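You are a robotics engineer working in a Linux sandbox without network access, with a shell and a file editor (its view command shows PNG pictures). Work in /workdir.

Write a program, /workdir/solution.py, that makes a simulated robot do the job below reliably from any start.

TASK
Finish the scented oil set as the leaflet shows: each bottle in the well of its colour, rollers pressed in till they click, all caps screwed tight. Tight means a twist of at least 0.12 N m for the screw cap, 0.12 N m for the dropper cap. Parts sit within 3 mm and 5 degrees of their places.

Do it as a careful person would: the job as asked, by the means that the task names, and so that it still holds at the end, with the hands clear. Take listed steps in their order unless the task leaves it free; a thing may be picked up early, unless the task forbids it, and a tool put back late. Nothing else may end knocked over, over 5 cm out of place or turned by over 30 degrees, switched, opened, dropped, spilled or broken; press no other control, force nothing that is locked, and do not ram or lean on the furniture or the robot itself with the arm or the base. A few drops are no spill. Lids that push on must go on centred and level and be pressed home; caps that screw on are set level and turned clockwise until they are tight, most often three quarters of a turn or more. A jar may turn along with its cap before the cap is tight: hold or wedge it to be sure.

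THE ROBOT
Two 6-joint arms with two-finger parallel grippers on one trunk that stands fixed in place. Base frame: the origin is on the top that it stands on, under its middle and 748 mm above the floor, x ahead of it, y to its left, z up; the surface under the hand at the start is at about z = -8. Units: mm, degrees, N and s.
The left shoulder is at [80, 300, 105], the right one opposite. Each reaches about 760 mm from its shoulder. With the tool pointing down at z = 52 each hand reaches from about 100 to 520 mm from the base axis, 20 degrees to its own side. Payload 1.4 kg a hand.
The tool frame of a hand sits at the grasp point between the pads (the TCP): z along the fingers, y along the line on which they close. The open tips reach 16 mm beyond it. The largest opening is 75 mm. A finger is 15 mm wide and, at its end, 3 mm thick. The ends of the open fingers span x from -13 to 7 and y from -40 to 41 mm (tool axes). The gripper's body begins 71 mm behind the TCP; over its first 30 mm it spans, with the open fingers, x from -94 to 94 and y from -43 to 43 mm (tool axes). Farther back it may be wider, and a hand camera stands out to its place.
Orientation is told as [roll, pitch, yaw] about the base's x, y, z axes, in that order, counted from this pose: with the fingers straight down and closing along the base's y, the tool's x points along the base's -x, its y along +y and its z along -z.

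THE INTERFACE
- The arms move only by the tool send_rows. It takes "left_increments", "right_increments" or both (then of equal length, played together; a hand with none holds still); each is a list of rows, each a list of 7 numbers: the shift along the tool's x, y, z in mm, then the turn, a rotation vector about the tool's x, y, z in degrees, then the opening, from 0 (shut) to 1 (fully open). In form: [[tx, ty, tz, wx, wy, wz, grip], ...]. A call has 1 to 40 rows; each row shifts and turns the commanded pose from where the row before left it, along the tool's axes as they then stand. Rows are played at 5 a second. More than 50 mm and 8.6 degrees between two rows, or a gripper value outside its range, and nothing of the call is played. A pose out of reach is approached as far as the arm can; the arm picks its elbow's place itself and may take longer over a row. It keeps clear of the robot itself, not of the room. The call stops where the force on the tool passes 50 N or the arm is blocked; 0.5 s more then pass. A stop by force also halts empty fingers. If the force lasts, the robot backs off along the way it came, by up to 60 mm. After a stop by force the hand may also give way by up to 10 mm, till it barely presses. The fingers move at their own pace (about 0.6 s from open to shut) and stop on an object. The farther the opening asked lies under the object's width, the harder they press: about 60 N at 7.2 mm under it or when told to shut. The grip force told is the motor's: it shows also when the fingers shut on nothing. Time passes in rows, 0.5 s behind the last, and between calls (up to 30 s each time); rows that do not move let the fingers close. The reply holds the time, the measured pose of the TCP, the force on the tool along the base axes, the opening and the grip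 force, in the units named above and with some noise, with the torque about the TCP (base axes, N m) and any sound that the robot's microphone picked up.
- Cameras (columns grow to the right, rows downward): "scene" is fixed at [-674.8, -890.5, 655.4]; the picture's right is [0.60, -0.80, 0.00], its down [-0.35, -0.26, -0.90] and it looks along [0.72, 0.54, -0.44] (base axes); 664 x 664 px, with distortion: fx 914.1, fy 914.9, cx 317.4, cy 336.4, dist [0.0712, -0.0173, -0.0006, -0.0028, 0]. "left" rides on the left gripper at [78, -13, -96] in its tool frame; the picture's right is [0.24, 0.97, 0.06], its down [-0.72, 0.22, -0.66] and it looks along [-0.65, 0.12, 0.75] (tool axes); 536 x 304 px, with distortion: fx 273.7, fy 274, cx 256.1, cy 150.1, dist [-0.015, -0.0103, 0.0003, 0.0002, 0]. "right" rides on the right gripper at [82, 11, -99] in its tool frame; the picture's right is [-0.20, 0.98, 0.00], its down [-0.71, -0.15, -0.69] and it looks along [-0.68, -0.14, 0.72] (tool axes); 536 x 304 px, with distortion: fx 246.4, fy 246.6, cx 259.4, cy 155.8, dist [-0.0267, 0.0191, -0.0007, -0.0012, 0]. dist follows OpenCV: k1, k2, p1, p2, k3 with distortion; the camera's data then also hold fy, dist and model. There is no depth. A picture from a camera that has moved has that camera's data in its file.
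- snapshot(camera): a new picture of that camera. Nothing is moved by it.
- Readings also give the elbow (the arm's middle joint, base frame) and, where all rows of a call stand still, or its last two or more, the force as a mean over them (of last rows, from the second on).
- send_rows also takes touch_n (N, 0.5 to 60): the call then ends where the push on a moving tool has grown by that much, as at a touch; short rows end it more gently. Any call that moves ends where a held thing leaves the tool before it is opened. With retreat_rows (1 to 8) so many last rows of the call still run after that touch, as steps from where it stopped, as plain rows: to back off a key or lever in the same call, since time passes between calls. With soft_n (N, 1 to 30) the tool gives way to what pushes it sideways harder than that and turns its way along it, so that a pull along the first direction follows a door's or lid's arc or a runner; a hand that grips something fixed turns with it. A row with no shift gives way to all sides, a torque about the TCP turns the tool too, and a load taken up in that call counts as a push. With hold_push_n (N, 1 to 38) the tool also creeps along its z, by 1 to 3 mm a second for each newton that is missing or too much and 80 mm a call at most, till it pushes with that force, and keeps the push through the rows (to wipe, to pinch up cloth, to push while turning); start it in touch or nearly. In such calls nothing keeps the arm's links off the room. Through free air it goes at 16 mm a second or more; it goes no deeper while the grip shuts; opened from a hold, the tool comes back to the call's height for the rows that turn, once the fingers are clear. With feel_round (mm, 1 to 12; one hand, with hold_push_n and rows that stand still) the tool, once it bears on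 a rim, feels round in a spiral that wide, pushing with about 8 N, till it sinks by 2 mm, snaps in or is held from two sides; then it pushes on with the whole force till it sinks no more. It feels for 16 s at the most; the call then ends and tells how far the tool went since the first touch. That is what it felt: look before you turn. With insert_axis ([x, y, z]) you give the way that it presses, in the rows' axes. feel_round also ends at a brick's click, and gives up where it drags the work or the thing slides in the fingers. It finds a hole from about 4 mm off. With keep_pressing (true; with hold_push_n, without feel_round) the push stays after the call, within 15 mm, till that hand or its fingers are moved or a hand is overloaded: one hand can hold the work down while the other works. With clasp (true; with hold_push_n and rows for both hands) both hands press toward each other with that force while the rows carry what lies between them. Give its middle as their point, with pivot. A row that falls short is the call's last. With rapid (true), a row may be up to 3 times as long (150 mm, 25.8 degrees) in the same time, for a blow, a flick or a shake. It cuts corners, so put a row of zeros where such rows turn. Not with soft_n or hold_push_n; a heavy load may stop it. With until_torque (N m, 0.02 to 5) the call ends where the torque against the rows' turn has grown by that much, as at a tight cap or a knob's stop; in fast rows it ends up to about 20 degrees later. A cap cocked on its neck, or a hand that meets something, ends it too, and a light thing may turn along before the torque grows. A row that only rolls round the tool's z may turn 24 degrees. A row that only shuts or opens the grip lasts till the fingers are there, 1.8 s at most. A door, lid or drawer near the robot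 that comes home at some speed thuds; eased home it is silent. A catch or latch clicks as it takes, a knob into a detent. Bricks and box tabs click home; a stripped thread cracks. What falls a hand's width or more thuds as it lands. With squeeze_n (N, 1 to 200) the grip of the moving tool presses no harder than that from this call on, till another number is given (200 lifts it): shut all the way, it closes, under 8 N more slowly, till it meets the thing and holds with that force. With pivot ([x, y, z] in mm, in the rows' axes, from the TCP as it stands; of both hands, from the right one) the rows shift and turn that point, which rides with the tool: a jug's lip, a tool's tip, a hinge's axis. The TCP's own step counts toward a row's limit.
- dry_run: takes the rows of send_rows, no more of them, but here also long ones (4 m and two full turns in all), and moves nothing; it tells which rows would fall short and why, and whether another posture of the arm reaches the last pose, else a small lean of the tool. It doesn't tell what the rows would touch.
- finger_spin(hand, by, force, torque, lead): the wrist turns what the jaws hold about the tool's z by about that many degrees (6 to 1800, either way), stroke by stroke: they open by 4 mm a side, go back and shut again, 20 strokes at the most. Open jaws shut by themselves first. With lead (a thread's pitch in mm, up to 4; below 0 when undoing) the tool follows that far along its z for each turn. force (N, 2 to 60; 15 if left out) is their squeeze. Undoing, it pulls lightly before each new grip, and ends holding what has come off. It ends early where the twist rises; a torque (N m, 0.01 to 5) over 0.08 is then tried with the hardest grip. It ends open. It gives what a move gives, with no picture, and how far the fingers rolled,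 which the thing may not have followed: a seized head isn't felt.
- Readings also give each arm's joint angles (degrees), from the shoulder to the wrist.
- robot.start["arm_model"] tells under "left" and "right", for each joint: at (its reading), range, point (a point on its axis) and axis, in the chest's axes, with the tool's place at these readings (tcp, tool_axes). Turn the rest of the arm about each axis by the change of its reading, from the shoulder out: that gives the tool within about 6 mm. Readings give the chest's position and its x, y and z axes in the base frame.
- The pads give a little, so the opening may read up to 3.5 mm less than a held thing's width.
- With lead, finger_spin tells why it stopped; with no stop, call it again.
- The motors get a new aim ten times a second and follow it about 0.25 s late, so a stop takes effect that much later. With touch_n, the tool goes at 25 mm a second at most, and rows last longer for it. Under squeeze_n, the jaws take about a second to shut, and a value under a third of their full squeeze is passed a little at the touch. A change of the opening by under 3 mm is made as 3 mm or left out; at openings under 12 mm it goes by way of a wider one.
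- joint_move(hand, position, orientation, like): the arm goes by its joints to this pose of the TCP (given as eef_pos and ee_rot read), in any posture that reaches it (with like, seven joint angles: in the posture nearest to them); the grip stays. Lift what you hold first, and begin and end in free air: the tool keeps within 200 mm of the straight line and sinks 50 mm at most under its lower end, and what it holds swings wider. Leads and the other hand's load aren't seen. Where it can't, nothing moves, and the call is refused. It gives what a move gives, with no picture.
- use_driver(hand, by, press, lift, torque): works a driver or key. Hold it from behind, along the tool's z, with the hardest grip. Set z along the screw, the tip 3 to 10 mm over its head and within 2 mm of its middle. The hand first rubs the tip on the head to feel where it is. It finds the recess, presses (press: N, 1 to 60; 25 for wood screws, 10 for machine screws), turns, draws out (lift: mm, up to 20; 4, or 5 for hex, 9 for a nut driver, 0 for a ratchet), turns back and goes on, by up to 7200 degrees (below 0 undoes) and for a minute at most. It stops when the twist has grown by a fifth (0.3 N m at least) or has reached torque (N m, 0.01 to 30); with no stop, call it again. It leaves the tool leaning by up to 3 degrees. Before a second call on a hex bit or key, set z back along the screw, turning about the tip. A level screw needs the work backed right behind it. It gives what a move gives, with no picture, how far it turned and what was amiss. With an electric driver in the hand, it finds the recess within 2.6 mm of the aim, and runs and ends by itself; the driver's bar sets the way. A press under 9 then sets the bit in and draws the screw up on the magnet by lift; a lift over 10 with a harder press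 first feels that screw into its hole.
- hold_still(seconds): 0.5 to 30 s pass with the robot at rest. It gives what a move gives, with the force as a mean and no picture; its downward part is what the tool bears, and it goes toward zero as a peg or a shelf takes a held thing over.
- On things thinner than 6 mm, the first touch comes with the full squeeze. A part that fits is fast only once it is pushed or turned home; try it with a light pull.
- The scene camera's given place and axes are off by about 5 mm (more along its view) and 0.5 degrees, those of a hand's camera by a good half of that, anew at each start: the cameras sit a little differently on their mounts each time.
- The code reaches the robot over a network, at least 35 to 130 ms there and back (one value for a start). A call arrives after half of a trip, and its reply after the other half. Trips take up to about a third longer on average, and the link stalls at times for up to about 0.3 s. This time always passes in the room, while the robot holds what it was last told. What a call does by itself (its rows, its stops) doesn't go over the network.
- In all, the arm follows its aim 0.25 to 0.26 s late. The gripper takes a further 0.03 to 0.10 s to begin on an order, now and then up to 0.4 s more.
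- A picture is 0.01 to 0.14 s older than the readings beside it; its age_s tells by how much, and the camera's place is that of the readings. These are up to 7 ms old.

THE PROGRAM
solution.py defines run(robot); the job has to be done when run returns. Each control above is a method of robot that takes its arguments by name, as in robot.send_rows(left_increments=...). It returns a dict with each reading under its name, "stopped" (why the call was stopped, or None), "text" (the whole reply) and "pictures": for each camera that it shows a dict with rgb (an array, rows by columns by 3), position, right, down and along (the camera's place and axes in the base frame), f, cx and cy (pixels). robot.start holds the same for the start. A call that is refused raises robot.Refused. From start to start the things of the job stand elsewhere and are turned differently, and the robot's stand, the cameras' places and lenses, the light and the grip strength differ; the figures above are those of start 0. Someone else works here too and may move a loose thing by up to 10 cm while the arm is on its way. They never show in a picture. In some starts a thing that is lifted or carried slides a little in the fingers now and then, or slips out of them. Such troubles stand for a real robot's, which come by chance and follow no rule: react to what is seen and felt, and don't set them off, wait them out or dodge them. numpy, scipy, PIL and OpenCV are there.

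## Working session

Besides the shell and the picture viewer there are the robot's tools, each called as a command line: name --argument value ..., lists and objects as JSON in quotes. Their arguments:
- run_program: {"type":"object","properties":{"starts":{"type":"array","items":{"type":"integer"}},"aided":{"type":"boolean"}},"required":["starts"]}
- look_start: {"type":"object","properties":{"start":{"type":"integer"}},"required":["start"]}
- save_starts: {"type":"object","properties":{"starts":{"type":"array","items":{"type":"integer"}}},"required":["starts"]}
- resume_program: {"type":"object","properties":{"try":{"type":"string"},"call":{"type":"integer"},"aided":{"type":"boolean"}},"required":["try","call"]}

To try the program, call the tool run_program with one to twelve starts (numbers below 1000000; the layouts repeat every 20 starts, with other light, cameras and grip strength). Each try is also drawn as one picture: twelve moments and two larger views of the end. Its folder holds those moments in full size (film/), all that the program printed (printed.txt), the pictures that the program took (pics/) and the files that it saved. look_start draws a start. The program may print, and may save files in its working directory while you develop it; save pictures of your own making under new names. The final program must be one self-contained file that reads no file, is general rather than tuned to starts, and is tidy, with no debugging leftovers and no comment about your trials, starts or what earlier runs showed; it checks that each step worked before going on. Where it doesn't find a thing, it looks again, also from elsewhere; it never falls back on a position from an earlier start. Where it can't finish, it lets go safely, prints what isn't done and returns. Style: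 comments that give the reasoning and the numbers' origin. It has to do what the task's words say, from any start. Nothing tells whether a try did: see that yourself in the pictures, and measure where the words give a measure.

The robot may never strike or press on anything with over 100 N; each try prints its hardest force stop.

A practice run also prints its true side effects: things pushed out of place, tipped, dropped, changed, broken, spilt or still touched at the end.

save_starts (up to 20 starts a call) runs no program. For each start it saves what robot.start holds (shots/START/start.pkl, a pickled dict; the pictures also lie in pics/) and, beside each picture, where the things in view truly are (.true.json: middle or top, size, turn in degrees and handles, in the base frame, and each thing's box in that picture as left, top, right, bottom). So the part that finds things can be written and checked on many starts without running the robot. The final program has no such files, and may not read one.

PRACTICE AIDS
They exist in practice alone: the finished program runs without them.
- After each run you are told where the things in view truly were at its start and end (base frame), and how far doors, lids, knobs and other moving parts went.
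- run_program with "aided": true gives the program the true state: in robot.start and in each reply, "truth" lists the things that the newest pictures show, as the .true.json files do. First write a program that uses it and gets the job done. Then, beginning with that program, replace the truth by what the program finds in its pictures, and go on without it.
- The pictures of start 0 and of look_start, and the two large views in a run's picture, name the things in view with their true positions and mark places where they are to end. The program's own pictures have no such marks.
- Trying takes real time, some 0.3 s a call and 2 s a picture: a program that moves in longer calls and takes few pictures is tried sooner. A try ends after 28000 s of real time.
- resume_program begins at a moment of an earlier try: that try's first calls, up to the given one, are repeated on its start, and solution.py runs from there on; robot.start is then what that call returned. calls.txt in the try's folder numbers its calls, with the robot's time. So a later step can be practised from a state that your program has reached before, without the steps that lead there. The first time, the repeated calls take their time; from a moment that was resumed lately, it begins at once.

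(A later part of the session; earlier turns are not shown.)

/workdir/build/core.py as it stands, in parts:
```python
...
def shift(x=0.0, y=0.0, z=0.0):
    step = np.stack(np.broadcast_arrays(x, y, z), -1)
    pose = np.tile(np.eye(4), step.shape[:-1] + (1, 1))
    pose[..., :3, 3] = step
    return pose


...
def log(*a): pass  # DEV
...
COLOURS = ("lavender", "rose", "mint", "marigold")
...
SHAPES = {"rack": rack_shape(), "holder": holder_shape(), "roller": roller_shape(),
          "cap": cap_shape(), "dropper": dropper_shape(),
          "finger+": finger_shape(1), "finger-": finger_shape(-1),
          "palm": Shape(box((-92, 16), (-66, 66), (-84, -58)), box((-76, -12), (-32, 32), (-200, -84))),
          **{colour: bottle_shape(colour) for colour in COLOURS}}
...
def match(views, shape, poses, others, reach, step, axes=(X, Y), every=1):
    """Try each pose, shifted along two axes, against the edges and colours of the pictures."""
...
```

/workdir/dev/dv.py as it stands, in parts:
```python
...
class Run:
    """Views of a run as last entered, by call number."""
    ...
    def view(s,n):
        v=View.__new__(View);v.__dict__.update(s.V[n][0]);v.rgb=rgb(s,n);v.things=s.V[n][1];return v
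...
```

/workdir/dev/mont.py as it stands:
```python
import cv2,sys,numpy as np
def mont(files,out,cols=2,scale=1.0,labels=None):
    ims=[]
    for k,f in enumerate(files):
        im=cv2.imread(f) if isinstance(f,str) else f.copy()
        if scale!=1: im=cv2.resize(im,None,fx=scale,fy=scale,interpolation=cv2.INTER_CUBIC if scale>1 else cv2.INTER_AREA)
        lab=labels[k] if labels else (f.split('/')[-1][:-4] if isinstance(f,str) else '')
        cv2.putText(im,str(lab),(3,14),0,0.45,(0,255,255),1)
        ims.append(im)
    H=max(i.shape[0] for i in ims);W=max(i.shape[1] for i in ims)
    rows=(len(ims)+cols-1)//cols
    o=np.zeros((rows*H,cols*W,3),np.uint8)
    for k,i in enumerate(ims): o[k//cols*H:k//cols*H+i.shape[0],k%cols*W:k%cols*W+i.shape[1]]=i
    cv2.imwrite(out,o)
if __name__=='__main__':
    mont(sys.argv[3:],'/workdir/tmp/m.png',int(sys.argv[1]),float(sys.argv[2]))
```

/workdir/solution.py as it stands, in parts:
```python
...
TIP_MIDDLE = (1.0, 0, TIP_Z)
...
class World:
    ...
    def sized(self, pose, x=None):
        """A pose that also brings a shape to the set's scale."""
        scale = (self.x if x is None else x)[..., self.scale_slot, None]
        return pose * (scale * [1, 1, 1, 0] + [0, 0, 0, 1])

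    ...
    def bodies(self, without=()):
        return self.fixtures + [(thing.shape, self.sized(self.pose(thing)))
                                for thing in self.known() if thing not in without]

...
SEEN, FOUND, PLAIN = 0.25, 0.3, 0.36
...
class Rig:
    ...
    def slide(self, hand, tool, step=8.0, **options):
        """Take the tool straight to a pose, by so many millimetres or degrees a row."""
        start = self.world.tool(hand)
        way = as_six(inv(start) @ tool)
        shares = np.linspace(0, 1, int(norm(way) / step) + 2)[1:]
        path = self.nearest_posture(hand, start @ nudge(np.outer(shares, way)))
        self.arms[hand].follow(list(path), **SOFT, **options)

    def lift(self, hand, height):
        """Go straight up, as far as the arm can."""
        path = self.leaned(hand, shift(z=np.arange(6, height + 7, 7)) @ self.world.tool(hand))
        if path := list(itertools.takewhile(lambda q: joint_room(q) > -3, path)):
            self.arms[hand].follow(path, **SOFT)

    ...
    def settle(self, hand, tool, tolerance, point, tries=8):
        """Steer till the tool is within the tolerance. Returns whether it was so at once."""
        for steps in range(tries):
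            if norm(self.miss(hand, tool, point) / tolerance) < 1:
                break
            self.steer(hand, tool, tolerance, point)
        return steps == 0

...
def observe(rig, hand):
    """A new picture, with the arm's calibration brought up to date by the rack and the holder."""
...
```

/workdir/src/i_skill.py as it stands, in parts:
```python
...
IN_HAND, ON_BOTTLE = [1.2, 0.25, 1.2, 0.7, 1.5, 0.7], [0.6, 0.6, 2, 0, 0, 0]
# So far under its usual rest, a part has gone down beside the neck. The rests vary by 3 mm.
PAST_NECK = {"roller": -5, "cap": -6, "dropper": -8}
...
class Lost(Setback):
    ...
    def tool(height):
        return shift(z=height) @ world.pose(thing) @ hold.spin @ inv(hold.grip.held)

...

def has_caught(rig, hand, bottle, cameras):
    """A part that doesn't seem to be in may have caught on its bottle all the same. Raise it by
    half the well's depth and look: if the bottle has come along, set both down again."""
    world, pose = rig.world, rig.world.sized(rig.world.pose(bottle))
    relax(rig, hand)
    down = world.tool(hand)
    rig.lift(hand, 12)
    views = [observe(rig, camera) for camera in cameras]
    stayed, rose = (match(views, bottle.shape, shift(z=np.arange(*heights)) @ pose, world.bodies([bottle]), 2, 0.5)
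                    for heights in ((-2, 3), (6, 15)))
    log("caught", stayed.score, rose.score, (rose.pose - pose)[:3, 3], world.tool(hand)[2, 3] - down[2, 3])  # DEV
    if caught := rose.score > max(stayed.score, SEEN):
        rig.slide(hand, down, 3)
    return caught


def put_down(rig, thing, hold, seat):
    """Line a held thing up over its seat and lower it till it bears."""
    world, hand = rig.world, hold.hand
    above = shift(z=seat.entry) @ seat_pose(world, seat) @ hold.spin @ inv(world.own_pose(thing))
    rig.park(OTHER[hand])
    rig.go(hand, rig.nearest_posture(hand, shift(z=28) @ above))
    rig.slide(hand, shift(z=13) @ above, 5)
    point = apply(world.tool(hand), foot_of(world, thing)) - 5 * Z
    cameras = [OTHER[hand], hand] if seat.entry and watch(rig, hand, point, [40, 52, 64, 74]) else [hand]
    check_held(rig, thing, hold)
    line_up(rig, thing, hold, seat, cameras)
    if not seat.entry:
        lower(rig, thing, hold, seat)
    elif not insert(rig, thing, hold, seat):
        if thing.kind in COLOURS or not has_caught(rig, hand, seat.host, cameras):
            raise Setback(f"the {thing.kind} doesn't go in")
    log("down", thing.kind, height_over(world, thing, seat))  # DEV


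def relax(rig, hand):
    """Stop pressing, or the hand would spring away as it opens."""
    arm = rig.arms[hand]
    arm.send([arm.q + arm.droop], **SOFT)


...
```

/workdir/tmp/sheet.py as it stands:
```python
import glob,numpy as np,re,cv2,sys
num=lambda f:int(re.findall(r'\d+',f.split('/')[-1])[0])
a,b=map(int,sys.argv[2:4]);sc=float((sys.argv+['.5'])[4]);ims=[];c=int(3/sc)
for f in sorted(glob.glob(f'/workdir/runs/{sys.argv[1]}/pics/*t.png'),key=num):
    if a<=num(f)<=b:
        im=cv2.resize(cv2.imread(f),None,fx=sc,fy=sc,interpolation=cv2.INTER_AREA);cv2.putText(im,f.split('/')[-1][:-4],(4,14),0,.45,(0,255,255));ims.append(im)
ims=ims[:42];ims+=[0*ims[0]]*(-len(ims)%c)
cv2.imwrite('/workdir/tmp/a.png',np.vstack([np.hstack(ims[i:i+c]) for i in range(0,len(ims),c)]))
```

```bash
cd /workdir && cp tmp/solution_053.py solution.py; dev/sm 056; grep -E "caught|SETBACK|measure| down |CHECKPOINT" runs/056_start529/log.txt | cut -c1-140; awk '$1>=60 && $1<=71' runs/055_start529/log.txt | cut -c1-120; cat dev/dv.py | sed -n 1,70p | cut -c1-200
```

```text
056_start529 8:dro>mar r58 m12 64:!dropper doesn't go in 333:!marigold isn't where 377:mar>spare l90 m8 415:mar>spare l-90 m8 450:mar>mar l-58 m9 h0.9 492:dro>mar r52 m12 495:!dropper isn't where h-1.9 h-1.1 h-1.0 h-5.7
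0 CHECKPOINT JOB dropper real 0 cpu 1
64 SETBACK the dropper doesn't go in
68 CHECKPOINT JOB dropper real 102 cpu 12
111 down dropper 5.69
114 CHECKPOINT JOB dropper real 161 cpu 15
333 SETBACK the marigold isn't where it was
335 CHECKPOINT JOB bottle real 532 cpu 136
404 down marigold -0.5
407 CHECKPOINT JOB bottle real 623 cpu 151
439 down marigold -0.5
442 CHECKPOINT JOB bottle real 664 cpu 158
481 down marigold 0.45
484 CHECKPOINT JOB bottle real 711 cpu 163
492 measure bottle marigold 0.89
492 CHECKPOINT JOB dropper real 722 cpu 165
495 SETBACK the dropper isn't where it was
500 CHECKPOINT JOB dropper real 732 cpu 168
692 measure bottle marigold -1.92
698 measure dropper marigold -1.09
698 CHECKPOINT JOB dropper real 1099 cpu 302
704 measure dropper marigold -1.0
780 measure dropper marigold -5.71
780 CHECKPOINT END real 1199 cpu 305
60   lower 7.07 7.1 [ 0.72 -0.18  0.19 -0.9   0.85] 
61   lower 4.07 2.98 [-0.36  0.38  0.46 -0.65  1.22] 
62   lower 1.07 -0.26 [ 0.11  0.38  0.13 -0.68 -0.11] 
63   lower -1.93 -1.06 [-0.37 -1.03 -0.39 -0.47 -0.08] 
64   lower -4.93 -2.83 [ 0.35 -0.16 -0.08 -0.44  0.09] 
65   lower -7.93 -2.97 [-1.07 -0.17  0.08  0.03  0.12] 
69 caught 0.47 0.5 [ 0.  -0.5  8. ] 6.73
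70 down dropper -0.86
import os
os.environ.setdefault('OPENBLAS_NUM_THREADS','1')
import sys;sys.path[:0]=['/workdir/build','/workdir/dev']
import core,pickle,json,time,glob
from core import *
from mont import mont
np.set_printoptions(precision=2,suppress=True,linewidth=200)
class DimWorld(World):
    """World whose state also holds model dimensions."""
    def setup(s,keys,mean,cov):
        s.keys=keys;s.ds=s.reserve(np.array(mean),np.ones(len(keys)));s.cov[np.ix_(s.ds,s.ds)]=cov
        s.alt=alt(tuple(keys));s.d0=np.array([core.D[k] for k in keys],float)
    def edge_rows(s,view,shape,pose,others,change,reach,found_at):
        J,off,clear=super().edge_rows(view,shape,pose,others,change,reach,found_at)
        kind=[k for k,v in SHAPES.items() if v is shape]
        if len(off) and kind:
            shown,moves,_,_=s.last;eye=apply(inv(pose),view.pose[:3,3]);e0=shape.edges(eye)[0];R=(inv(view.pose)@pose)[:3,:3]
            for i,sh in zip(s.ds,s.alt):
                e1=sh[kind[0]].edges(eye)[0]
                if e1.shape==e0.shape: J[:,i]=np.sum(((e1-e0)[shown,:3]/1e-4)@R.T*moves,1)
            off=off-J[:,s.ds]@(s.x[s.ds]-s.d0)
        return J,off,clear
_alt={}
def alt(keys):
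    k=(keys,tuple(core.D.values()))
    if k not in _alt: _alt[k]=[all_shapes({**core.D,n:core.D[n]+1e-4}) for n in keys]
    return _alt[k]
def setD(d):
    core.D.update(d);SHAPES.update(all_shapes(core.D))
def overlay(w,view,bodies=None,s=2,crop=None):
    im=cv2.resize(view.rgb[:,:,::-1],None,fx=s,fy=s,interpolation=cv2.INTER_CUBIC)
    allb=w.bodies()+view.hands
    for b in (bodies or allb):
        e,sh=visible_edges(view,b[0],b[1],[o for o in allb if not(o[0] is b[0] and np.allclose(o[1],b[1]))])
        for u in view.project(apply(b[1],e[sh,:3]))[0]:
            cv2.circle(im,tuple(np.round((u+0.5)*s-0.5).astype(int).tolist()),0,(0,0,255) if s<3 else (0,255,0),1)
    if crop is not None:
        u=(view.project(np.array(crop[0],float))[0]+0.5)*s;im=cv2.getRectSubPix(im,(crop[1],crop[1]),(round(u[0])+.5,round(u[1])+.5))
    return im
def postures(r,cmd=None):
    o={}
    for h in SIDE:
        q=joints_for(h,read_tool(r,h));o[h]=Posture(q,np.zeros(6) if cmd is None else np.sign(joints_for(h,cmd[h])-q),r[h+'_grip_width'])
    return o
from rec import *
import traceback
def replay(d,fn,stop=10**9):
    """Runs fn(robot) on a record; returns its result (or None) and the locals of all frames at the exception."""
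    r=Replay(d,stop)
    try: return fn(r),{},r
    except BaseException as e:
        tb=e.__traceback__;L={}
        while tb: L[tb.tb_frame.f_code.co_name]=tb.tb_frame.f_locals;tb=tb.tb_next
        if not isinstance(e,(End,Setback)): traceback.print_exc(-3)
        print('replay ended at',r.n,repr(e));return None,L,r
def parts(rig,hand,q,width=None,without=(),load=None):
    other=rig.arms[OTHER[hand]];q=np.atleast_2d(q)
    near,fore,far=rig.arm_balls(hand,q,rig.arms[hand].width if width is None else width,load);outer=np.concatenate([fore,far],-2)
    theirs=np.vstack(rig.arm_balls(other.hand,other.q,other.width))
    return dict(bodies=gap_to_bodies(outer,rig.world.bodies([*without,load])),table=(outer[...,2]-outer[...,3]).min(-1),own=gap_between(far,near),other=gap_between(np.concatenate([near,outer],-2),thei
KIND={'lavender oil bottle':'lavender','rose oil bottle':'rose','mint oil bottle':'mint','marigold oil bottle':'marigold','screw cap':'cap','roller insert':'roller','dropper cap':'dropper'}
def all_truth(R):
    T={}
    for tr in [R[0].get('truth') or []]+[r[2].get('truth') or [] for r in R[1:] if r[0]=='snapshot']:
        for t in tr: T[(t['name'],*t['centre'])]=dict(t,kind=KIND.get(t['name'],t['name']))
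    return list(T.values())
def load(s): return pickle.load(open(f'/workdir/cache/{s}.pkl','rb'))
def mosaic(w,views,h=0):
    acc=0
    for v in views:
```

```bash
cd /workdir && grep -n "class Run" -A22 dev/dv.py | cut -c1-190; cat > tmp/hc.py <<'E'
import sys;sys.path[:0]=['/workdir/build','/workdir/dev']
from go import *
core.log=lambda *a:None
out=collections.defaultdict(list)
for d in sorted(glob.glob('/workdir/runs/05[24]_start*'))[int(sys.argv[1])::2]:
    R=Run(d);L=[l.split() for l in R.log]
    for i,w in enumerate(L):
        if len(w)>1 and w[1]=='inhand':
            h=[x for x in L[max(0,i-8):i] if x[0]==w[0] and x[1]=='track' and x[3] in COLOURS]
            if not h: continue
            n=int(w[0]);V=[R.view(k) for k in(n-1,n) if k in R.V];T=R.V[n][-1]
            pose=[p for k,p,c in T if k==h[0][3]][0];others=[(SHAPES[k],p) for k,p,c in T if k!=h[0][3]]
            f=lambda z:match(V,SHAPES[h[0][3]],shift(z=z+np.arange(-2,3))@pose,others,2,0.5).score
            a=f(0);out[h[0][3]=='marigold'].append([a]+[f(z)/a for z in(7,13,-7,-13)])
for k,v in out.items(): print(k,len(v));print(np.percentile(v,[0,50,90,100],0))
E
(timeout 500 python3 tmp/hc.py 0 > tmp/hc0.txt 2>&1 &); timeout 500 python3 tmp/hc.py 1 2>&1 | tail -12; sleep 20; tail -12 tmp/hc0.txt
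```

```text
90:class Run:
91-    """Views of a run as last entered, by call number."""
92-    def __init__(s,d):
93-        s.d=d if '/' in d else '/workdir/runs/'+d;s.R=records(s.d);s.V={}
94-        with open(s.d+'/views.pkl','rb') as f:
95-            while True:
96-                try: n,v,t=pickle.load(f);s.V[n]=(v,t)
97-                except (EOFError,pickle.UnpicklingError): break
98-        s.log=[l.rstrip() for l in open(s.d+'/log.txt')]
99-    def view(s,n):
100-        v=View.__new__(View);v.__dict__.update(s.V[n][0]);v.rgb=rgb(s,n);v.things=s.V[n][1];return v
101-    def world(s,n):
102-        class W:
103-            def bodies(_): return [(SHAPES[k],p) for k,p,c in s.V[n][1]]
104-        return W()
105-    def crop(s,n,p=None,half=40,out=300,over=True):
106-        v=s.view(n)
107-        if p is None: p=v.hands[2 if v.hand=='left' else 5][1][:3]@[0,0,25,1]
108-        if isinstance(p,str): p=v.hands[2 if p=='left' else 5][1][:3]@[0,0,20,1]
109-        im=crop(v,p,half,out,s.world(n) if over else None);cv2.putText(im,str(n),(3,14),0,.45,(0,255,255));return im
110-    def full(s,n,sc=1):
111-        im=cv2.resize(rgb(s,n)[::-1,::-1,::-1],None,fx=sc,fy=sc,interpolation=cv2.INTER_AREA);cv2.putText(im,str(n),(3,14),0,.45,(0,255,255));return im
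112-    def ck(s,n=None):
False 32
[[0.28 0.41 0.29 0.6  0.48]
 [0.39 0.65 0.47 0.85 0.66]
 [0.45 0.77 0.66 0.92 0.94]
 [0.47 1.03 0.76 1.11 1.45]]
True 5
[[0.4  0.4  0.22 0.84 0.68]
 [0.45 0.76 0.46 0.9  0.77]
 [0.52 0.81 0.68 0.94 0.83]
 [0.54 0.84 0.73 0.95 0.85]]
False 31
[[0.28 0.44 0.25 0.55 0.42]
 [0.4  0.7  0.52 0.79 0.69]
 [0.48 0.81 0.59 0.93 0.88]
 [0.51 0.99 0.77 1.   1.25]]
True 5
[[0.4  0.58 0.29 0.81 0.64]
 [0.5  0.62 0.43 0.91 0.68]
 [0.55 0.67 0.51 0.95 0.79]
 [0.56 0.67 0.56 0.95 0.83]]
```

```bash
cd /workdir && python3 - <<'E'
p='src/i_skill.py';s=open(p).read()
old=s[s.index("def has_caught("):s.index("def put_down(")]
new='''def has_caught(rig, hand, bottle, cameras):
    """A part that doesn't seem to be in may have caught on its bottle all the same. Raise it by
    two thirds of the well's depth and look: if the bottle has come along, set both down again."""
    world, pose = rig.world, rig.world.sized(rig.world.pose(bottle))
    relax(rig, hand)
    down = world.tool(hand)
    rig.lift(hand, 12)
    rig.settle(hand, shift(z=13) @ down, (2, 2, 1.5, 3, 3, 3), TIP_MIDDLE, 4)
    views = [observe(rig, camera) for camera in cameras]
    stayed, rose = (match(views, bottle.shape, shift(z=np.arange(*heights)) @ pose, world.bodies([bottle]), 2, 0.5)
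                    for heights in ((-2, 3), (10, 17)))
    log("caught", stayed.score, rose.score, (rose.pose - pose)[:3, 3], world.tool(hand)[2, 3] - down[2, 3])  # DEV
    if caught := rose.score > max(stayed.score, SEEN):
        rig.slide(hand, down, 3)
    return caught


'''
s=s.replace(old,new).replace("The rests vary by 3 mm.","The rests vary by 2 to 4 mm.");open(p,'w').write(s)
E
dev/use 054_start529/ck1256 && sed -i 's|^CK=|core.PAST_NECK["dropper"]=3\nCK=|' solution.py
```

```text
(no output)
```

resume_program --try "054_start529" --call 1256 --aided true

```text
start 529: the program ran to its end; ended at 2393 s after 174 calls; force stops 0; side effects: none; picture: runs/057_start529/film.png
truly, at the start (base frame, mm): lavender oil bottle middle [489.0, 178.0, 35.0], turned -43.0 degrees; rose oil bottle middle [351.0, 298.0, 35.0], turned -166.0 degrees; mint oil bottle middle [474.0, 133.0, 35.0], turned 86.0 degrees; marigold oil bottle middle [621.0, 331.0, 38.0], turned -131.0 degrees; roller insert middle [358.0, -88.0, 8.0], turned -31.0 degrees; screw cap middle [397.0, 3.0, 12.0], turned -20.0 degrees; roller insert middle [182.0, 20.0, 8.0], turned -58.0 degrees; screw cap middle [255.0, 101.0, 12.0], turned -123.0 degrees; roller insert middle [400.0, 82.0, 8.0], turned -58.0 degrees; screw cap middle [124.0, -75.0, 12.0], turned -4.0 degrees; dropper cap middle [387.0, -293.0, 13.0], turned -128.0 degrees; mint jar middle [604.0, -403.0, 76.0], turned -153.0 degrees; lavender jar middle [620.0, -561.0, 67.0], turned -138.0 degrees; leaflet middle [655.0, -22.0, 141.0], turned -95.0 degrees
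truly, at the end (base frame, mm): lavender oil bottle middle [370.0, 152.0, 42.0], turned -12.0 degrees; rose oil bottle middle [359.0, 90.0, 42.0], turned 167.0 degrees; mint oil bottle middle [348.0, 27.0, 42.0], turned 77.0 degrees; marigold oil bottle middle [337.0, -35.0, 44.0], turned -101.0 degrees; screw cap middle [348.0, 27.0, 81.0], turned -14.0 degrees; screw cap middle [370.0, 152.0, 81.0], turned -79.0 degrees; screw cap middle [359.0, 90.0, 81.0], turned 33.0 degrees; dropper cap middle [337.0, -35.0, 67.0], turned 6.0 degrees; mint jar middle [604.0, -403.0, 76.0], turned -153.0 degrees; lavender jar middle [620.0, -561.0, 67.0], turned -138.0 degrees
{} 231
```

```bash
cd /workdir && cp tmp/solution_053.py solution.py; grep -E "caught|SETBACK|measure| down " runs/057_start529/log.txt | cut -c1-170; grep -B2 caught runs/057_start529/log.txt | cut -c1-140
```

```text
80 caught 0.4 0.5 [ 0.  -0.5 10. ] 13.39
81 down dropper -2.21
92 measure dropper marigold -3.17
174 measure dropper marigold -8.67
75   lower -8.79 -3.26 [-0.94 -0.27  0.08  0.6   0.49] 
78   settle 1 [-0.32 -0.78 -0.31 -0.27 -0.46  0.07]
80 caught 0.4 0.5 [ 0.  -0.5 10. ] 13.39
```

```bash
cd /workdir && sed -i 's/((-2, 3), (10, 17))/((-2, 3), (9, 16))/' src/i_skill.py && ./build.sh && dev/final && cp solution.py tmp/final.py && python3 tmp/lint.py; cp solution.py tmp/solution_058.py; rm -rf tmp/src_058; cp -r src tmp/src_058; diff tmp/solution_053.py solution.py | grep '^>' | cut -c1-130
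```

```text
2935 lines, longest 117
unused in table_maps {'total'}
unused in match_shading {'score'}
unused in read_labels {'row'}
[]
> # So far under its usual rest, a part has gone down beside the neck. The rests vary by 2 to 4 mm.
> PAST_NECK = {"roller": -5, "cap": -6, "dropper": -8}
>     while target > -12 and (height := height_over(world, thing, seat)) < target + 4 and not rig.heard("snap"):
>     return PAST_NECK.get(thing.kind, -np.inf) < height < min(5.5, rim - 2.2)
> 
> 
> def has_caught(rig, hand, bottle, cameras):
>     """A part that doesn't seem to be in may have caught on its bottle all the same. Raise it by
>     two thirds of the well's depth and look: if the bottle has come along, set both down again."""
>     world, pose = rig.world, rig.world.sized(rig.world.pose(bottle))
>     relax(rig, hand)
>     down = world.tool(hand)
>     rig.lift(hand, 12)
>     rig.settle(hand, shift(z=13) @ down, (2, 2, 1.5, 3, 3, 3), TIP_MIDDLE, 4)
>     views = [observe(rig, camera) for camera in cameras]
>     stayed, rose = (match(views, bottle.shape, shift(z=np.arange(*heights)) @ pose, world.bodies([bottle]), 2, 0.5)
>                     for heights in ((-2, 3), (9, 16)))
>     if caught := rose.score > max(stayed.score, SEEN):
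>         rig.slide(hand, down, 3)
>     return caught
>     cameras = [OTHER[hand], hand] if seat.entry and watch(rig, hand, point, [40, 52, 64, 74]) else [hand]
>     line_up(rig, thing, hold, seat, cameras)
>         if thing.kind in COLOURS or not has_caught(rig, hand, seat.host, cameras):
>             raise Setback(f"the {thing.kind} doesn't go in")
>         if step != "bottle" and all(thing.anchor is None for thing in things):
>             self.seek_on_bottles(step, max(things, key=lambda thing: thing.last_seen is not None))
> 
>     def seek_on_bottles(self, step, thing):
>         """A part that is nowhere else may be on a bottle, and may have drawn that out of its well."""
>         last_seen = thing.last_seen
>         for colour in self.todo[step]:
>             self.measure("bottle", colour)
>             if self.sight(thing, step, colour) is not None:
>                 return self.place(thing, step, colour)
>             thing.last_seen = last_seen
```

run_program --starts '[530,531,532,533,534,535,536,537,538,539]' --aided false

```text
start 530: the program ran to its end; ended at 2494 s after 1466 calls; force stops 0; side effects: none; picture: runs/058_start530/film.png
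truly, at the start (base frame, mm): lavender oil bottle middle [255.0, 235.0, 27.0], turned 10.0 degrees; rose oil bottle middle [319.0, 339.0, 27.0], turned 52.0 degrees; mint oil bottle middle [399.0, 252.0, 27.0], turned 139.0 degrees; marigold oil bottle middle [455.0, 400.0, 28.0], turned -13.0 degrees; roller insert middle [247.0, -318.0, 1.0], turned 64.0 degrees; screw cap middle [282.0, -129.0, 5.0], turned -19.0 degrees; roller insert middle [273.0, -78.0, 1.0], turned -137.0 degrees; screw cap middle [206.0, 87.0, 5.0], turned -159.0 degrees; roller insert middle [224.0, -81.0, 1.0], turned 156.0 degrees; screw cap middle [453.0, -19.0, 5.0], turned -117.0 degrees; dropper cap middle [427.0, -319.0, 6.0], turned -45.0 degrees; leaflet middle [618.0, 139.0, 131.0], turned -86.0 degrees; lavender jar middle [618.0, -433.0, 57.0], turned -55.0 degrees; mint jar middle [703.0, -341.0, 68.0], turned -145.0 degrees; camomile jar middle [672.0, 576.0, 68.0], turned -111.0 degrees
truly, at the end (base frame, mm): lavender oil bottle middle [313.0, 189.0, 32.0], turned -2.0 degrees; rose oil bottle middle [312.0, 133.0, 32.0], turned 87.0 degrees; mint oil bottle middle [312.0, 76.0, 32.0], turned 178.0 degrees; marigold oil bottle middle [311.0, 19.0, 34.0], turned -3.0 degrees; screw cap middle [312.0, 76.0, 68.0], turned 50.0 degrees; screw cap middle [312.0, 133.0, 68.0], turned -53.0 degrees; screw cap middle [313.0, 189.0, 68.0], turned -84.0 degrees; dropper cap middle [311.0, 19.0, 55.0], turned -31.0 degrees; lavender jar middle [618.0, -433.0, 57.0], turned -55.0 degrees
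The set is finished.

start 531: the program ran to its end; ended at 2407 s after 1451 calls; force stops 0; side effects: none; picture: runs/058_start531/film.png
truly, at the start (base frame, mm): lavender oil bottle middle [346.0, 248.0, 30.0], turned -150.0 degrees; mint oil bottle middle [440.0, 162.0, 30.0], turned -85.0 degrees; marigold oil bottle middle [397.0, 414.0, 32.0], turned -177.0 degrees; roller insert middle [238.0, -26.0, 4.0], turned 109.0 degrees; roller insert middle [383.0, -51.0, 4.0], turned -165.0 degrees; screw cap middle [328.0, -85.0, 8.0], turned -110.0 degrees; roller insert middle [375.0, -142.0, 4.0], turned -119.0 degrees; screw cap middle [452.0, -21.0, 8.0], turned -170.0 degrees; dropper cap middle [185.0, 45.0, 9.0], turned 175.0 degrees; leaflet middle [642.0, 191.0, 133.0], turned -79.0 degrees; lavender jar middle [723.0, -386.0, 64.0], turned -15.0 degrees; camomile jar middle [562.0, 633.0, 66.0], turned -51.0 degrees; mint jar middle [779.0, -274.0, 66.0], turned -49.0 degrees
truly, at the end (base frame, mm): lavender oil bottle middle [313.0, 183.0, 36.0], turned -83.0 degrees; rose oil bottle middle [321.0, 125.0, 36.0], turned -85.0 degrees; mint oil bottle middle [329.0, 67.0, 36.0], turned -85.0 degrees; marigold oil bottle middle [338.0, 9.0, 38.0], turned 96.0 degrees; screw cap middle [329.0, 67.0, 73.0], turned -77.0 degrees; screw cap middle [321.0, 125.0, 73.0], turned -80.0 degrees; screw cap middle [313.0, 183.0, 73.0], turned 134.0 degrees; dropper cap middle [338.0, 9.0, 60.0], turned -73.0 degrees; camomile jar middle [562.0, 633.0, 66.0], turned -51.0 degrees
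Setback: the roller isn't where it was
Setback: the cap isn't where it was
Setback: no free way for the right arm
The set is finished.

start 532: the program ran to its end; ended at 175 s after 150 calls; force stops 0; side effects: none; picture: runs/058_start532/film.png
truly, at the start (base frame, mm): lavender oil bottle middle [429.0, 569.0, 31.0], turned -168.0 degrees; rose oil bottle middle [366.0, 604.0, 31.0], turned -21.0 degrees; mint oil bottle middle [428.0, 250.0, 31.0], turned 161.0 degrees; marigold oil bottle middle [331.0, 443.0, 33.0], turned 168.0 degrees; roller insert middle [80.0, -21.0, 3.0], turned 115.0 degrees; screw cap middle [302.0, 16.0, 7.0], turned -9.0 degrees; screw cap middle [271.0, -174.0, 7.0], turned 36.0 degrees; screw cap middle [383.0, 197.0, 7.0], turned 138.0 degrees; dropper cap middle [286.0, 85.0, 8.0], turned 128.0 degrees; lavender jar middle [638.0, -215.0, 64.0], turned -123.0 degrees; mint jar middle [619.0, -106.0, 65.0], turned -81.0 degrees
truly, at the end (base frame, mm): mint oil bottle middle [428.0, 250.0, 31.0], turned 161.0 degrees; roller insert middle [80.0, -21.0, 3.0], turned 115.0 degrees; screw cap middle [302.0, 16.0, 7.0], turned -9.0 degrees; screw cap middle [271.0, -174.0, 7.0], turned 36.0 degrees; screw cap middle [383.0, 197.0, 7.0], turned 138.0 degrees; dropper cap middle [286.0, 85.0, 8.0], turned 128.0 degrees; copper helmet middle [282.0, -788.0, 25.0], turned -87.0 degrees; leaflet middle [609.0, 373.0, 131.0], turned -86.0 degrees; copper column middle [397.0, -772.0, 28.0], turned -87.0 degrees
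Setback: the rack wasn't found
Not done: bottle (lavender), bottle (rose), bottle (mint), bottle (marigold), roller (lavender), roller (rose), roller (mint), cap (lavender), cap (rose), cap (mint), dropper (marigold)

start 533: the program ran to its end; ended at 2126 s after 1219 calls; force stops 0; side effects: none; picture: runs/058_start533/film.png
truly, at the start (base frame, mm): lavender oil bottle middle [317.0, 72.0, 33.0], turned -40.0 degrees; rose oil bottle middle [246.0, 342.0, 33.0], turned -104.0 degrees; marigold oil bottle middle [358.0, 463.0, 36.0], turned 43.0 degrees; roller insert middle [116.0, 80.0, 5.0], turned 119.0 degrees; screw cap middle [392.0, -173.0, 9.0], turned 33.0 degrees; roller insert middle [299.0, 3.0, 5.0], turned 72.0 degrees; screw cap middle [391.0, 45.0, 9.0], turned 124.0 degrees; roller insert middle [217.0, -183.0, 5.0], turned -104.0 degrees; screw cap middle [279.0, -140.0, 9.0], turned 93.0 degrees; dropper cap middle [105.0, -101.0, 10.0], turned -125.0 degrees; leaflet middle [524.0, 150.0, 138.0], turned -72.0 degrees; lavender jar middle [703.0, -386.0, 64.0], turned -13.0 degrees; mint jar middle [724.0, -228.0, 73.0], turned -109.0 degrees; camomile jar middle [465.0, 707.0, 73.0], turned -22.0 degrees
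truly, at the end (base frame, mm): mint oil bottle middle [236.0, 62.0, 40.0], turned 12.0 degrees; marigold oil bottle middle [252.0, 0.0, 42.0], turned -75.0 degrees; screw cap middle [202.0, 187.0, 80.0], turned 116.0 degrees; screw cap middle [121.0, 312.0, 13.0], turned -136.0 degrees; dropper cap middle [105.0, -101.0, 10.0], turned -125.0 degrees; camomile jar middle [465.0, 707.0, 73.0], turned -22.0 degrees; leaflet middle [524.0, 150.0, 138.0], turned -72.0 degrees
Setback: the cap isn't where it was
Setback: no grip on the cap
Setback: no grip on the cap
Setback: no grip on the cap
Setback: no grip on the cap
Setback: no grip on the cap
Setback: no grip on the cap
Setback: no grip on the cap
Setback: no grip on the cap
Setback: no grip on the cap
Setback: no grip on the cap
Setback: no grip on the cap
Setback: no grip on the cap
Setback: no grip on the cap
Setback: no grip on the cap
Setback: too many tries
Not done: cap (rose), dropper (marigold)

start 534: the program ran to its end; ended at 2296 s after 1364 calls; force stops 0; side effects: none; picture: runs/058_start534/film.png
truly, at the start (base frame, mm): lavender oil bottle middle [222.0, -110.0, 34.0], turned 172.0 degrees; rose oil bottle middle [414.0, -55.0, 34.0], turned 99.0 degrees; mint oil bottle middle [240.0, -11.0, 34.0], turned 112.0 degrees; marigold oil bottle middle [379.0, 223.0, 36.0], turned -76.0 degrees; roller insert middle [423.0, 107.0, 6.0], turned 79.0 degrees; screw cap middle [433.0, -411.0, 10.0], turned 15.0 degrees; roller insert middle [370.0, -16.0, 6.0], turned -83.0 degrees; screw cap middle [475.0, -241.0, 10.0], turned 145.0 degrees; roller insert middle [209.0, -350.0, 6.0], turned 65.0 degrees; screw cap middle [300.0, -442.0, 10.0], turned 42.0 degrees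; dropper cap middle [219.0, -280.0, 11.0], turned -27.0 degrees; mint jar middle [682.0, -427.0, 72.0], turned -138.0 degrees; camomile jar middle [666.0, 503.0, 72.0], turned -47.0 degrees; leaflet middle [642.0, -39.0, 130.0], turned -90.0 degrees; lavender jar middle [629.0, -581.0, 66.0], turned -35.0 degrees
truly, at the end (base frame, mm): lavender oil bottle middle [326.0, 116.0, 40.0], turned 173.0 degrees; rose oil bottle middle [321.0, 52.0, 40.0], turned 173.0 degrees; mint oil bottle middle [316.0, -12.0, 40.0], turned 173.0 degrees; marigold oil bottle middle [312.0, -76.0, 43.0], turned 175.0 degrees; screw cap middle [316.0, -12.0, 81.0], turned -129.0 degrees; screw cap middle [326.0, 116.0, 81.0], turned -101.0 degrees; screw cap middle [321.0, 52.0, 81.0], turned -69.0 degrees; dropper cap middle [312.0, -76.0, 67.0], turned -121.0 degrees
Setback: the right arm was stopped: stopped in row 1 (right hand): the held thing left the tool; the commanded pose is now the measured one
The set is finished.

start 535: the program ran to its end; ended at 2223 s after 1345 calls; force stops 0; side effects: none; picture: runs/058_start535/film.png
truly, at the start (base frame, mm): lavender oil bottle middle [149.0, 155.0, 25.0], turned -148.0 degrees; rose oil bottle middle [359.0, 175.0, 25.0], turned -146.0 degrees; mint oil bottle middle [300.0, 163.0, 25.0], turned -120.0 degrees; marigold oil bottle middle [81.0, 138.0, 27.0], turned -155.0 degrees; roller insert middle [230.0, -328.0, 0.0], turned 32.0 degrees; screw cap middle [355.0, -231.0, 4.0], turned -47.0 degrees; roller insert middle [512.0, -325.0, 0.0], turned 58.0 degrees; screw cap middle [383.0, -86.0, 4.0], turned 48.0 degrees; roller insert middle [226.0, -233.0, 0.0], turned 104.0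 degrees; screw cap middle [362.0, -350.0, 4.0], turned -134.0 degrees; dropper cap middle [217.0, -122.0, 5.0], turned -49.0 degrees; leaflet middle [587.0, 123.0, 122.0], turned -76.0 degrees; mint jar middle [705.0, -320.0, 72.0], turned -109.0 degrees; camomile jar middle [554.0, 578.0, 72.0], turned -118.0 degrees; lavender jar middle [751.0, -488.0, 59.0], turned -118.0 degrees
truly, at the end (base frame, mm): lavender oil bottle middle [297.0, 84.0, 31.0], turned -172.0 degrees; rose oil bottle middle [308.0, 29.0, 31.0], turned -172.0 degrees; mint oil bottle middle [319.0, -26.0, 31.0], turned -82.0 degrees; marigold oil bottle middle [330.0, -81.0, 33.0], turned -81.0 degrees; screw cap middle [297.0, 84.0, 66.0], turned -109.0 degrees; screw cap middle [308.0, 29.0, 66.0], turned -132.0 degrees; screw cap middle [319.0, -26.0, 66.0], turned -133.0 degrees; dropper cap middle [330.0, -81.0, 54.0], turned -54.0 degrees; camomile jar middle [554.0, 578.0, 72.0], turned -118.0 degrees
The set is finished.

start 536: the program ran to its end; ended at 2078 s after 1256 calls; force stops 0; side effects: none; picture: runs/058_start536/film.png
truly, at the start (base frame, mm): lavender oil bottle middle [444.0, 139.0, 28.0], turned -35.0 degrees; rose oil bottle middle [359.0, 188.0, 28.0], turned 125.0 degrees; mint oil bottle middle [224.0, 187.0, 28.0], turned 140.0 degrees; marigold oil bottle middle [287.0, 456.0, 30.0], turned 176.0 degrees; roller insert middle [184.0, -178.0, 3.0], turned -177.0 degrees; screw cap middle [248.0, 13.0, 7.0], turned 164.0 degrees; roller insert middle [270.0, -130.0, 3.0], turned -95.0 degrees; screw cap middle [482.0, -59.0, 7.0], turned -163.0 degrees; roller insert middle [220.0, -46.0, 3.0], turned 179.0 degrees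; screw cap middle [442.0, -14.0, 7.0], turned 97.0 degrees; mint jar middle [675.0, -242.0, 65.0], turned -36.0 degrees; leaflet middle [620.0, 102.0, 129.0], turned -88.0 degrees; lavender jar middle [754.0, -435.0, 64.0], turned -59.0 degrees; camomile jar middle [585.0, 643.0, 65.0], turned -59.0 degrees
truly, at the end (base frame, mm): lavender oil bottle middle [291.0, 195.0, 34.0], turned 3.0 degrees; rose oil bottle middle [297.0, 138.0, 34.0], turned -176.0 degrees; mint oil bottle middle [303.0, 81.0, 34.0], turned -177.0 degrees; marigold oil bottle middle [308.0, 24.0, 36.0], turned -176.0 degrees; screw cap middle [291.0, 195.0, 70.0], turned 177.0 degrees; screw cap middle [303.0, 81.0, 70.0], turned 127.0 degrees; screw cap middle [297.0, 138.0, 70.0], turned 112.0 degrees; dropper cap middle [308.0, 24.0, 57.0], turned 151.0 degrees; camomile jar middle [585.0, 643.0, 65.0], turned -59.0 degrees
The set is finished.

start 537: the program ran to its end; ended at 2223 s after 1381 calls; force stops 0; side effects: none; picture: runs/058_start537/film.png
truly, at the start (base frame, mm): lavender oil bottle middle [444.0, -73.0, 26.0], turned -75.0 degrees; rose oil bottle middle [99.0, 140.0, 26.0], turned 45.0 degrees; mint oil bottle middle [193.0, -11.0, 26.0], turned 94.0 degrees; marigold oil bottle middle [124.0, 47.0, 28.0], turned -140.0 degrees; roller insert middle [398.0, -37.0, -2.0], turned 76.0 degrees; screw cap middle [200.0, 149.0, 2.0], turned 137.0 degrees; roller insert middle [137.0, -107.0, -2.0], turned 21.0 degrees; screw cap middle [285.0, -197.0, 2.0], turned -173.0 degrees; roller insert middle [321.0, -435.0, -2.0], turned 10.0 degrees; screw cap middle [389.0, -188.0, 2.0], turned 117.0 degrees; dropper cap middle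 [299.0, -478.0, 3.0], turned 1.0 degrees; mint jar middle [576.0, -442.0, 62.0], turned -106.0 degrees; leaflet middle [634.0, 54.0, 119.0], turned -89.0 degrees; lavender jar middle [622.0, -605.0, 51.0], turned -70.0 degrees; camomile jar middle [755.0, 491.0, 62.0], turned -94.0 degrees
truly, at the end (base frame, mm): lavender oil bottle middle [316.0, 85.0, 33.0], turned -9.0 degrees; rose oil bottle middle [309.0, 21.0, 33.0], turned 81.0 degrees; mint oil bottle middle [302.0, -42.0, 33.0], turned 81.0 degrees; marigold oil bottle middle [295.0, -105.0, 35.0], turned 82.0 degrees; screw cap middle [309.0, 21.0, 72.0], turned -6.0 degrees; screw cap middle [302.0, -42.0, 72.0], turned -45.0 degrees; screw cap middle [316.0, 85.0, 72.0], turned -11.0 degrees; dropper cap middle [295.0, -105.0, 58.0], turned -68.0 degrees; mint jar middle [576.0, -442.0, 62.0], turned -106.0 degrees
Setback: the roller doesn't go in
The set is finished.

start 538: the program ran to its end; ended at 2613 s after 1501 calls; force stops 0; side effects: none; picture: runs/058_start538/film.png
truly, at the start (base frame, mm): lavender oil bottle middle [375.0, 255.0, 32.0], turned -158.0 degrees; rose oil bottle middle [437.0, 406.0, 32.0], turned 129.0 degrees; mint oil bottle middle [268.0, 321.0, 32.0], turned 51.0 degrees; marigold oil bottle middle [378.0, 95.0, 34.0], turned 86.0 degrees; roller insert middle [438.0, 180.0, 3.0], turned 102.0 degrees; roller insert middle [375.0, 212.0, 3.0], turned -110.0 degrees; screw cap middle [202.0, -62.0, 7.0], turned -67.0 degrees; roller insert middle [17.0, -139.0, 3.0], turned 49.0 degrees; screw cap middle [190.0, 70.0, 7.0], turned 79.0 degrees; dropper cap middle [382.0, 18.0, 9.0], turned -36.0 degrees; mint jar middle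 [601.0, -281.0, 69.0], turned -117.0 degrees; leaflet middle [573.0, 123.0, 125.0], turned -98.0 degrees; lavender jar middle [598.0, -420.0, 57.0], turned -106.0 degrees
truly, at the end (base frame, mm): lavender oil bottle middle [309.0, 248.0, 38.0], turned -102.0 degrees; rose oil bottle middle [299.0, 184.0, 38.0], turned 169.0 degrees; mint oil bottle middle [289.0, 120.0, 38.0], turned 79.0 degrees; marigold oil bottle middle [279.0, 56.0, 40.0], turned 79.0 degrees; screw cap middle [299.0, 184.0, 79.0], turned 104.0 degrees; screw cap middle [309.0, 248.0, 79.0], turned 108.0 degrees; screw cap middle [289.0, 120.0, 79.0], turned 70.0 degrees; dropper cap middle [279.0, 56.0, 65.0], turned 86.0 degrees; lavender jar middle [598.0, -420.0, 57.0], turned -106.0 degrees; mint jar middle [601.0, -281.0, 69.0], turned -117.0 degrees
Setback: the left arm was stopped: stopped in row 7 (left hand): the held thing left the tool; the commanded pose is now the measured one
Setback: the right arm was stopped: right hand out of reach, approached as far as the arm can
Setback: the right arm was stopped: right hand out of reach, approached as far as the arm can
Setback: the roller isn't where it was
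The set is finished.

start 539: the program ran to its end; ended at 2430 s after 1419 calls; force stops 0; side effects: none; picture: runs/058_start539/film.png
truly, at the start (base frame, mm): lavender oil bottle middle [224.0, 239.0, 28.0], turned 138.0 degrees; mint oil bottle middle [351.0, 150.0, 28.0], turned -55.0 degrees; marigold oil bottle middle [226.0, 315.0, 30.0], turned 72.0 degrees; roller insert middle [367.0, 72.0, 0.0], turned 35.0 degrees; screw cap middle [296.0, -209.0, 4.0], turned -101.0 degrees; roller insert middle [208.0, -302.0, 0.0], turned -87.0 degrees; screw cap middle [159.0, -58.0, 4.0], turned 54.0 degrees; roller insert middle [296.0, -381.0, 0.0], turned -147.0 degrees; screw cap middle [205.0, -112.0, 4.0], turned -11.0 degrees; dropper cap middle [416.0, 0.0, 5.0], turned -103.0 degrees; leaflet middle [552.0, 199.0, 115.0], turned -68.0 degrees; camomile jar middle [499.0, 584.0, 66.0], turned -104.0 degrees; mint jar middle [747.0, -303.0, 66.0], turned -44.0 degrees; lavender jar middle [768.0, -493.0, 53.0], turned -72.0 degrees
truly, at the end (base frame, mm): lavender oil bottle middle [267.0, 104.0, 34.0], turned 100.0 degrees; rose oil bottle middle [281.0, 42.0, 34.0], turned 10.0 degrees; mint oil bottle middle [295.0, -20.0, 34.0], turned -80.0 degrees; marigold oil bottle middle [310.0, -82.0, 36.0], turned -78.0 degrees; screw cap middle [295.0, -20.0, 74.0], turned -13.0 degrees; screw cap middle [281.0, 42.0, 74.0], turned 107.0 degrees; screw cap middle [267.0, 104.0, 74.0], turned 168.0 degrees; dropper cap middle [310.0, -82.0, 60.0], turned -165.0 degrees; camomile jar middle [499.0, 584.0, 66.0], turned -104.0 degrees; leaflet middle [552.0, 199.0, 115.0], turned -68.0 degrees
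Setback: the left arm was stopped: stopped in row 6 (left hand): the held thing left the tool; the commanded pose is now the measured one
The set is finished.
```

```bash
cd /workdir && cat tmp/ua.py | head -30 && cat > tmp/rk.py <<'E'
import sys;sys.path[:0]=['/workdir/build','/workdir/dev']
from dv import *
import re
E
ls runs/058_start532/pics | head -8; cat runs/058_start532/pics/0*9_left.json | head -c 900; python3 tmp/sheet.py 058_start532 18 125 .4
```

```text
import sys;sys.path[:0]=['/workdir/build','/workdir/dev']
from go import *
import re
core.log=lambda *a:None
num=lambda f:int(re.findall(r'\d+',f.split('/')[-1])[0])
def views_of(run,w,a,b):
    out=[]
    for f in sorted(glob.glob(f'/workdir/runs/{run}/pics/*t.json'),key=num):
        if not a<=num(f)<=b: continue
        d=json.load(open(f));hand='left' if 'left' in f.split('/')[-1] else 'right';d['rgb']=cv2.imread(f[:-4]+'png')[:,:,::-1].copy()
        cam=shift(*d['position']);cam[:3,:3]=Rotation.from_matrix(np.stack([d[n] for n in('right','down','along')],1)).as_matrix()
        q=joints_for(hand,cam@inv(w.mounts[hand]))
        P={h:Posture(q if h==hand else np.array(mirrored(h,[-40,-25,110,70,90,0]),float),np.zeros(6),0.) for h in SIDE}
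        v=View(hand,d,P);v.k=num(f);w.enter(v);out.append(v)
    return out
def aim(w,V):
    A=np.zeros((3,3));b=np.zeros(3)
    for v in V:
        tips=apply(inv(w.mount(v.hand)),TIP_Z*Z);r=(v.pose@turn('x',10-heading(tips[::-1])))[:3,2];M=np.eye(3)-np.outer(r,r);A+=M;b+=M@v.eye
    return np.linalg.solve(A,b)
if __name__=='__main__':
  for s,ck,spans in(('519',0,[(194,203)]),('518',244,[(195,204),(315,324),(360,364)])):
    R=Run('051_start'+s);job=R.ck(ck or min(int(os.path.basename(f)[2:-4]) for f in glob.glob(R.d+'/ck*.pkl')));w=job.world
    d=[t for t in job.loose if t.kind=='dropper'][0];true=w.middle(d);print(s,'true',true,heading(w.pose(d)[:3,2]));w.lose(d)
    for a,b in spans:
        V=views_of('050_start'+s,w,a,b);p=aim(w,V);print(' aim',p)
        for g in(p,true) if a!=360 else (p,):
            poses=resting_poses(w,'dropper',g*[1,1,0],10)
            for vs in [[v] for v in V]+[V[:3],V]:
                f=best_pose(vs,'dropper',poses,w.bodies(),13,1.0)
000_left.json
000_left.png
000_right.json
000_right.png
000_scene.json
000_scene.png
004_left.json
004_left.png
{"position": [190.1, 277.0, 249.1], "right": [-0.195, 0.9804, -0.0264], "down": [0.6916, 0.1565, 0.7052], "along": [0.6954, 0.1193, -0.7086], "f": 246.1, "cx": 264.3, "cy": 157.8, "fy": 245.5, "dist": [0.0091, 0.007, -0.0, -0.001, 0], "model": "radial", "age_s": 0.108}{"position": [294.8, 430.0, 401.0], "right": [-0.2673, -0.9636, -0.0066], "down": [-0.9569, 0.2661, -0.1161], "along": [0.1137, -0.0246, -0.9932], "f": 246.1, "cx": 264.3, "cy": 157.8, "fy": 245.5, "dist": [0.0091, 0.007, -0.0, -0.001, 0], "model": "radial", "age_s": 0.139}{"position": [-146.7, 404.3, 392.2], "right": [-0.4279, 0.8597, 0.2788], "down": [0.8842, 0.4622, -0.0681], "along": [-0.1874, 0.2174, -0.958], "f": 246.1, "cx":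 264.3, "cy": 157.8, "fy": 245.5, "dist": [0.0091, 0.007, -0.0, -0.001, 0], "model": "radial", "age_s": 0.126}
```

View /workdir/tmp/a.png

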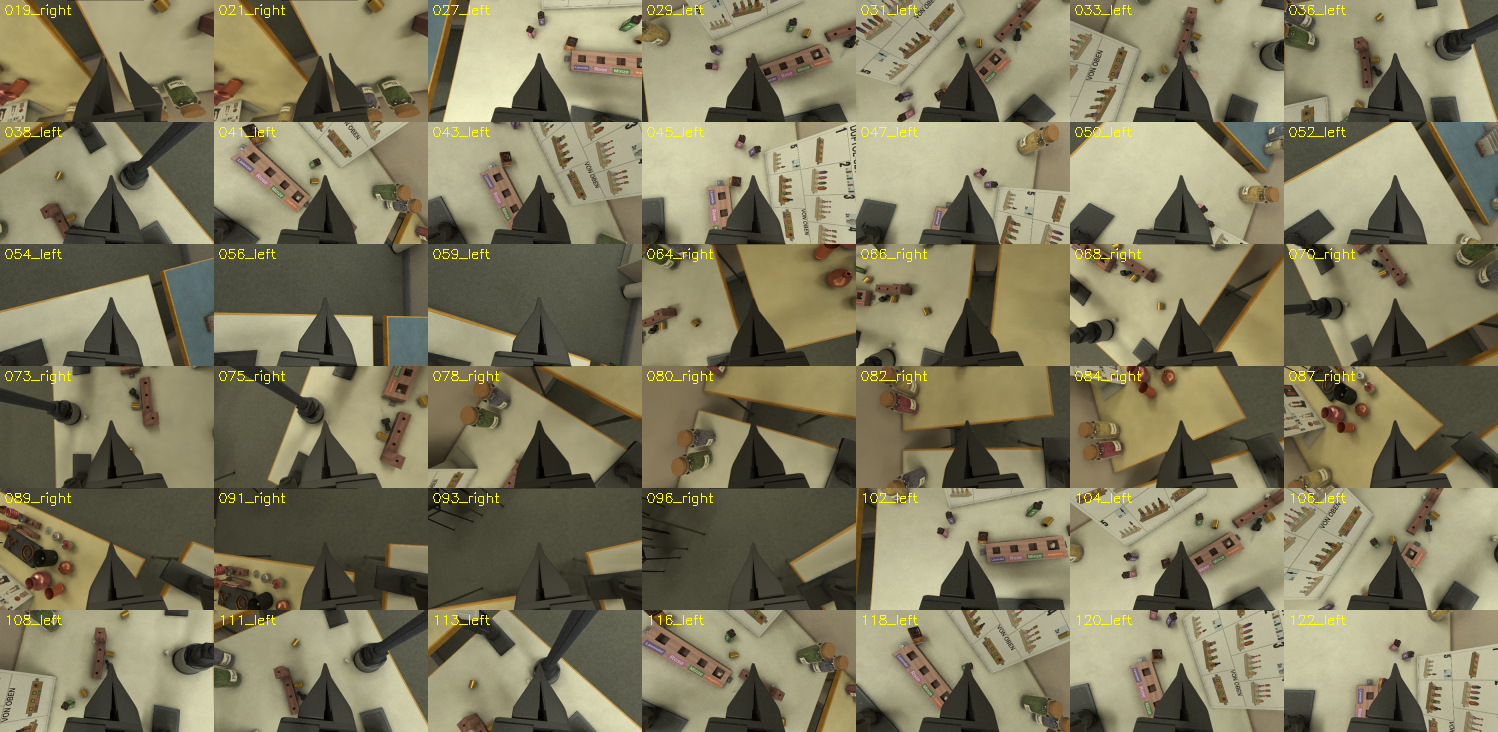

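save_starts --starts '[532,533]'

```text
shots/532: start.pkl, pics/000_scene.true.json, pics/000_right.true.json, pics/000_left.true.json
shots/533: start.pkl, pics/000_scene.true.json, pics/000_right.true.json, pics/000_left.true.json
```

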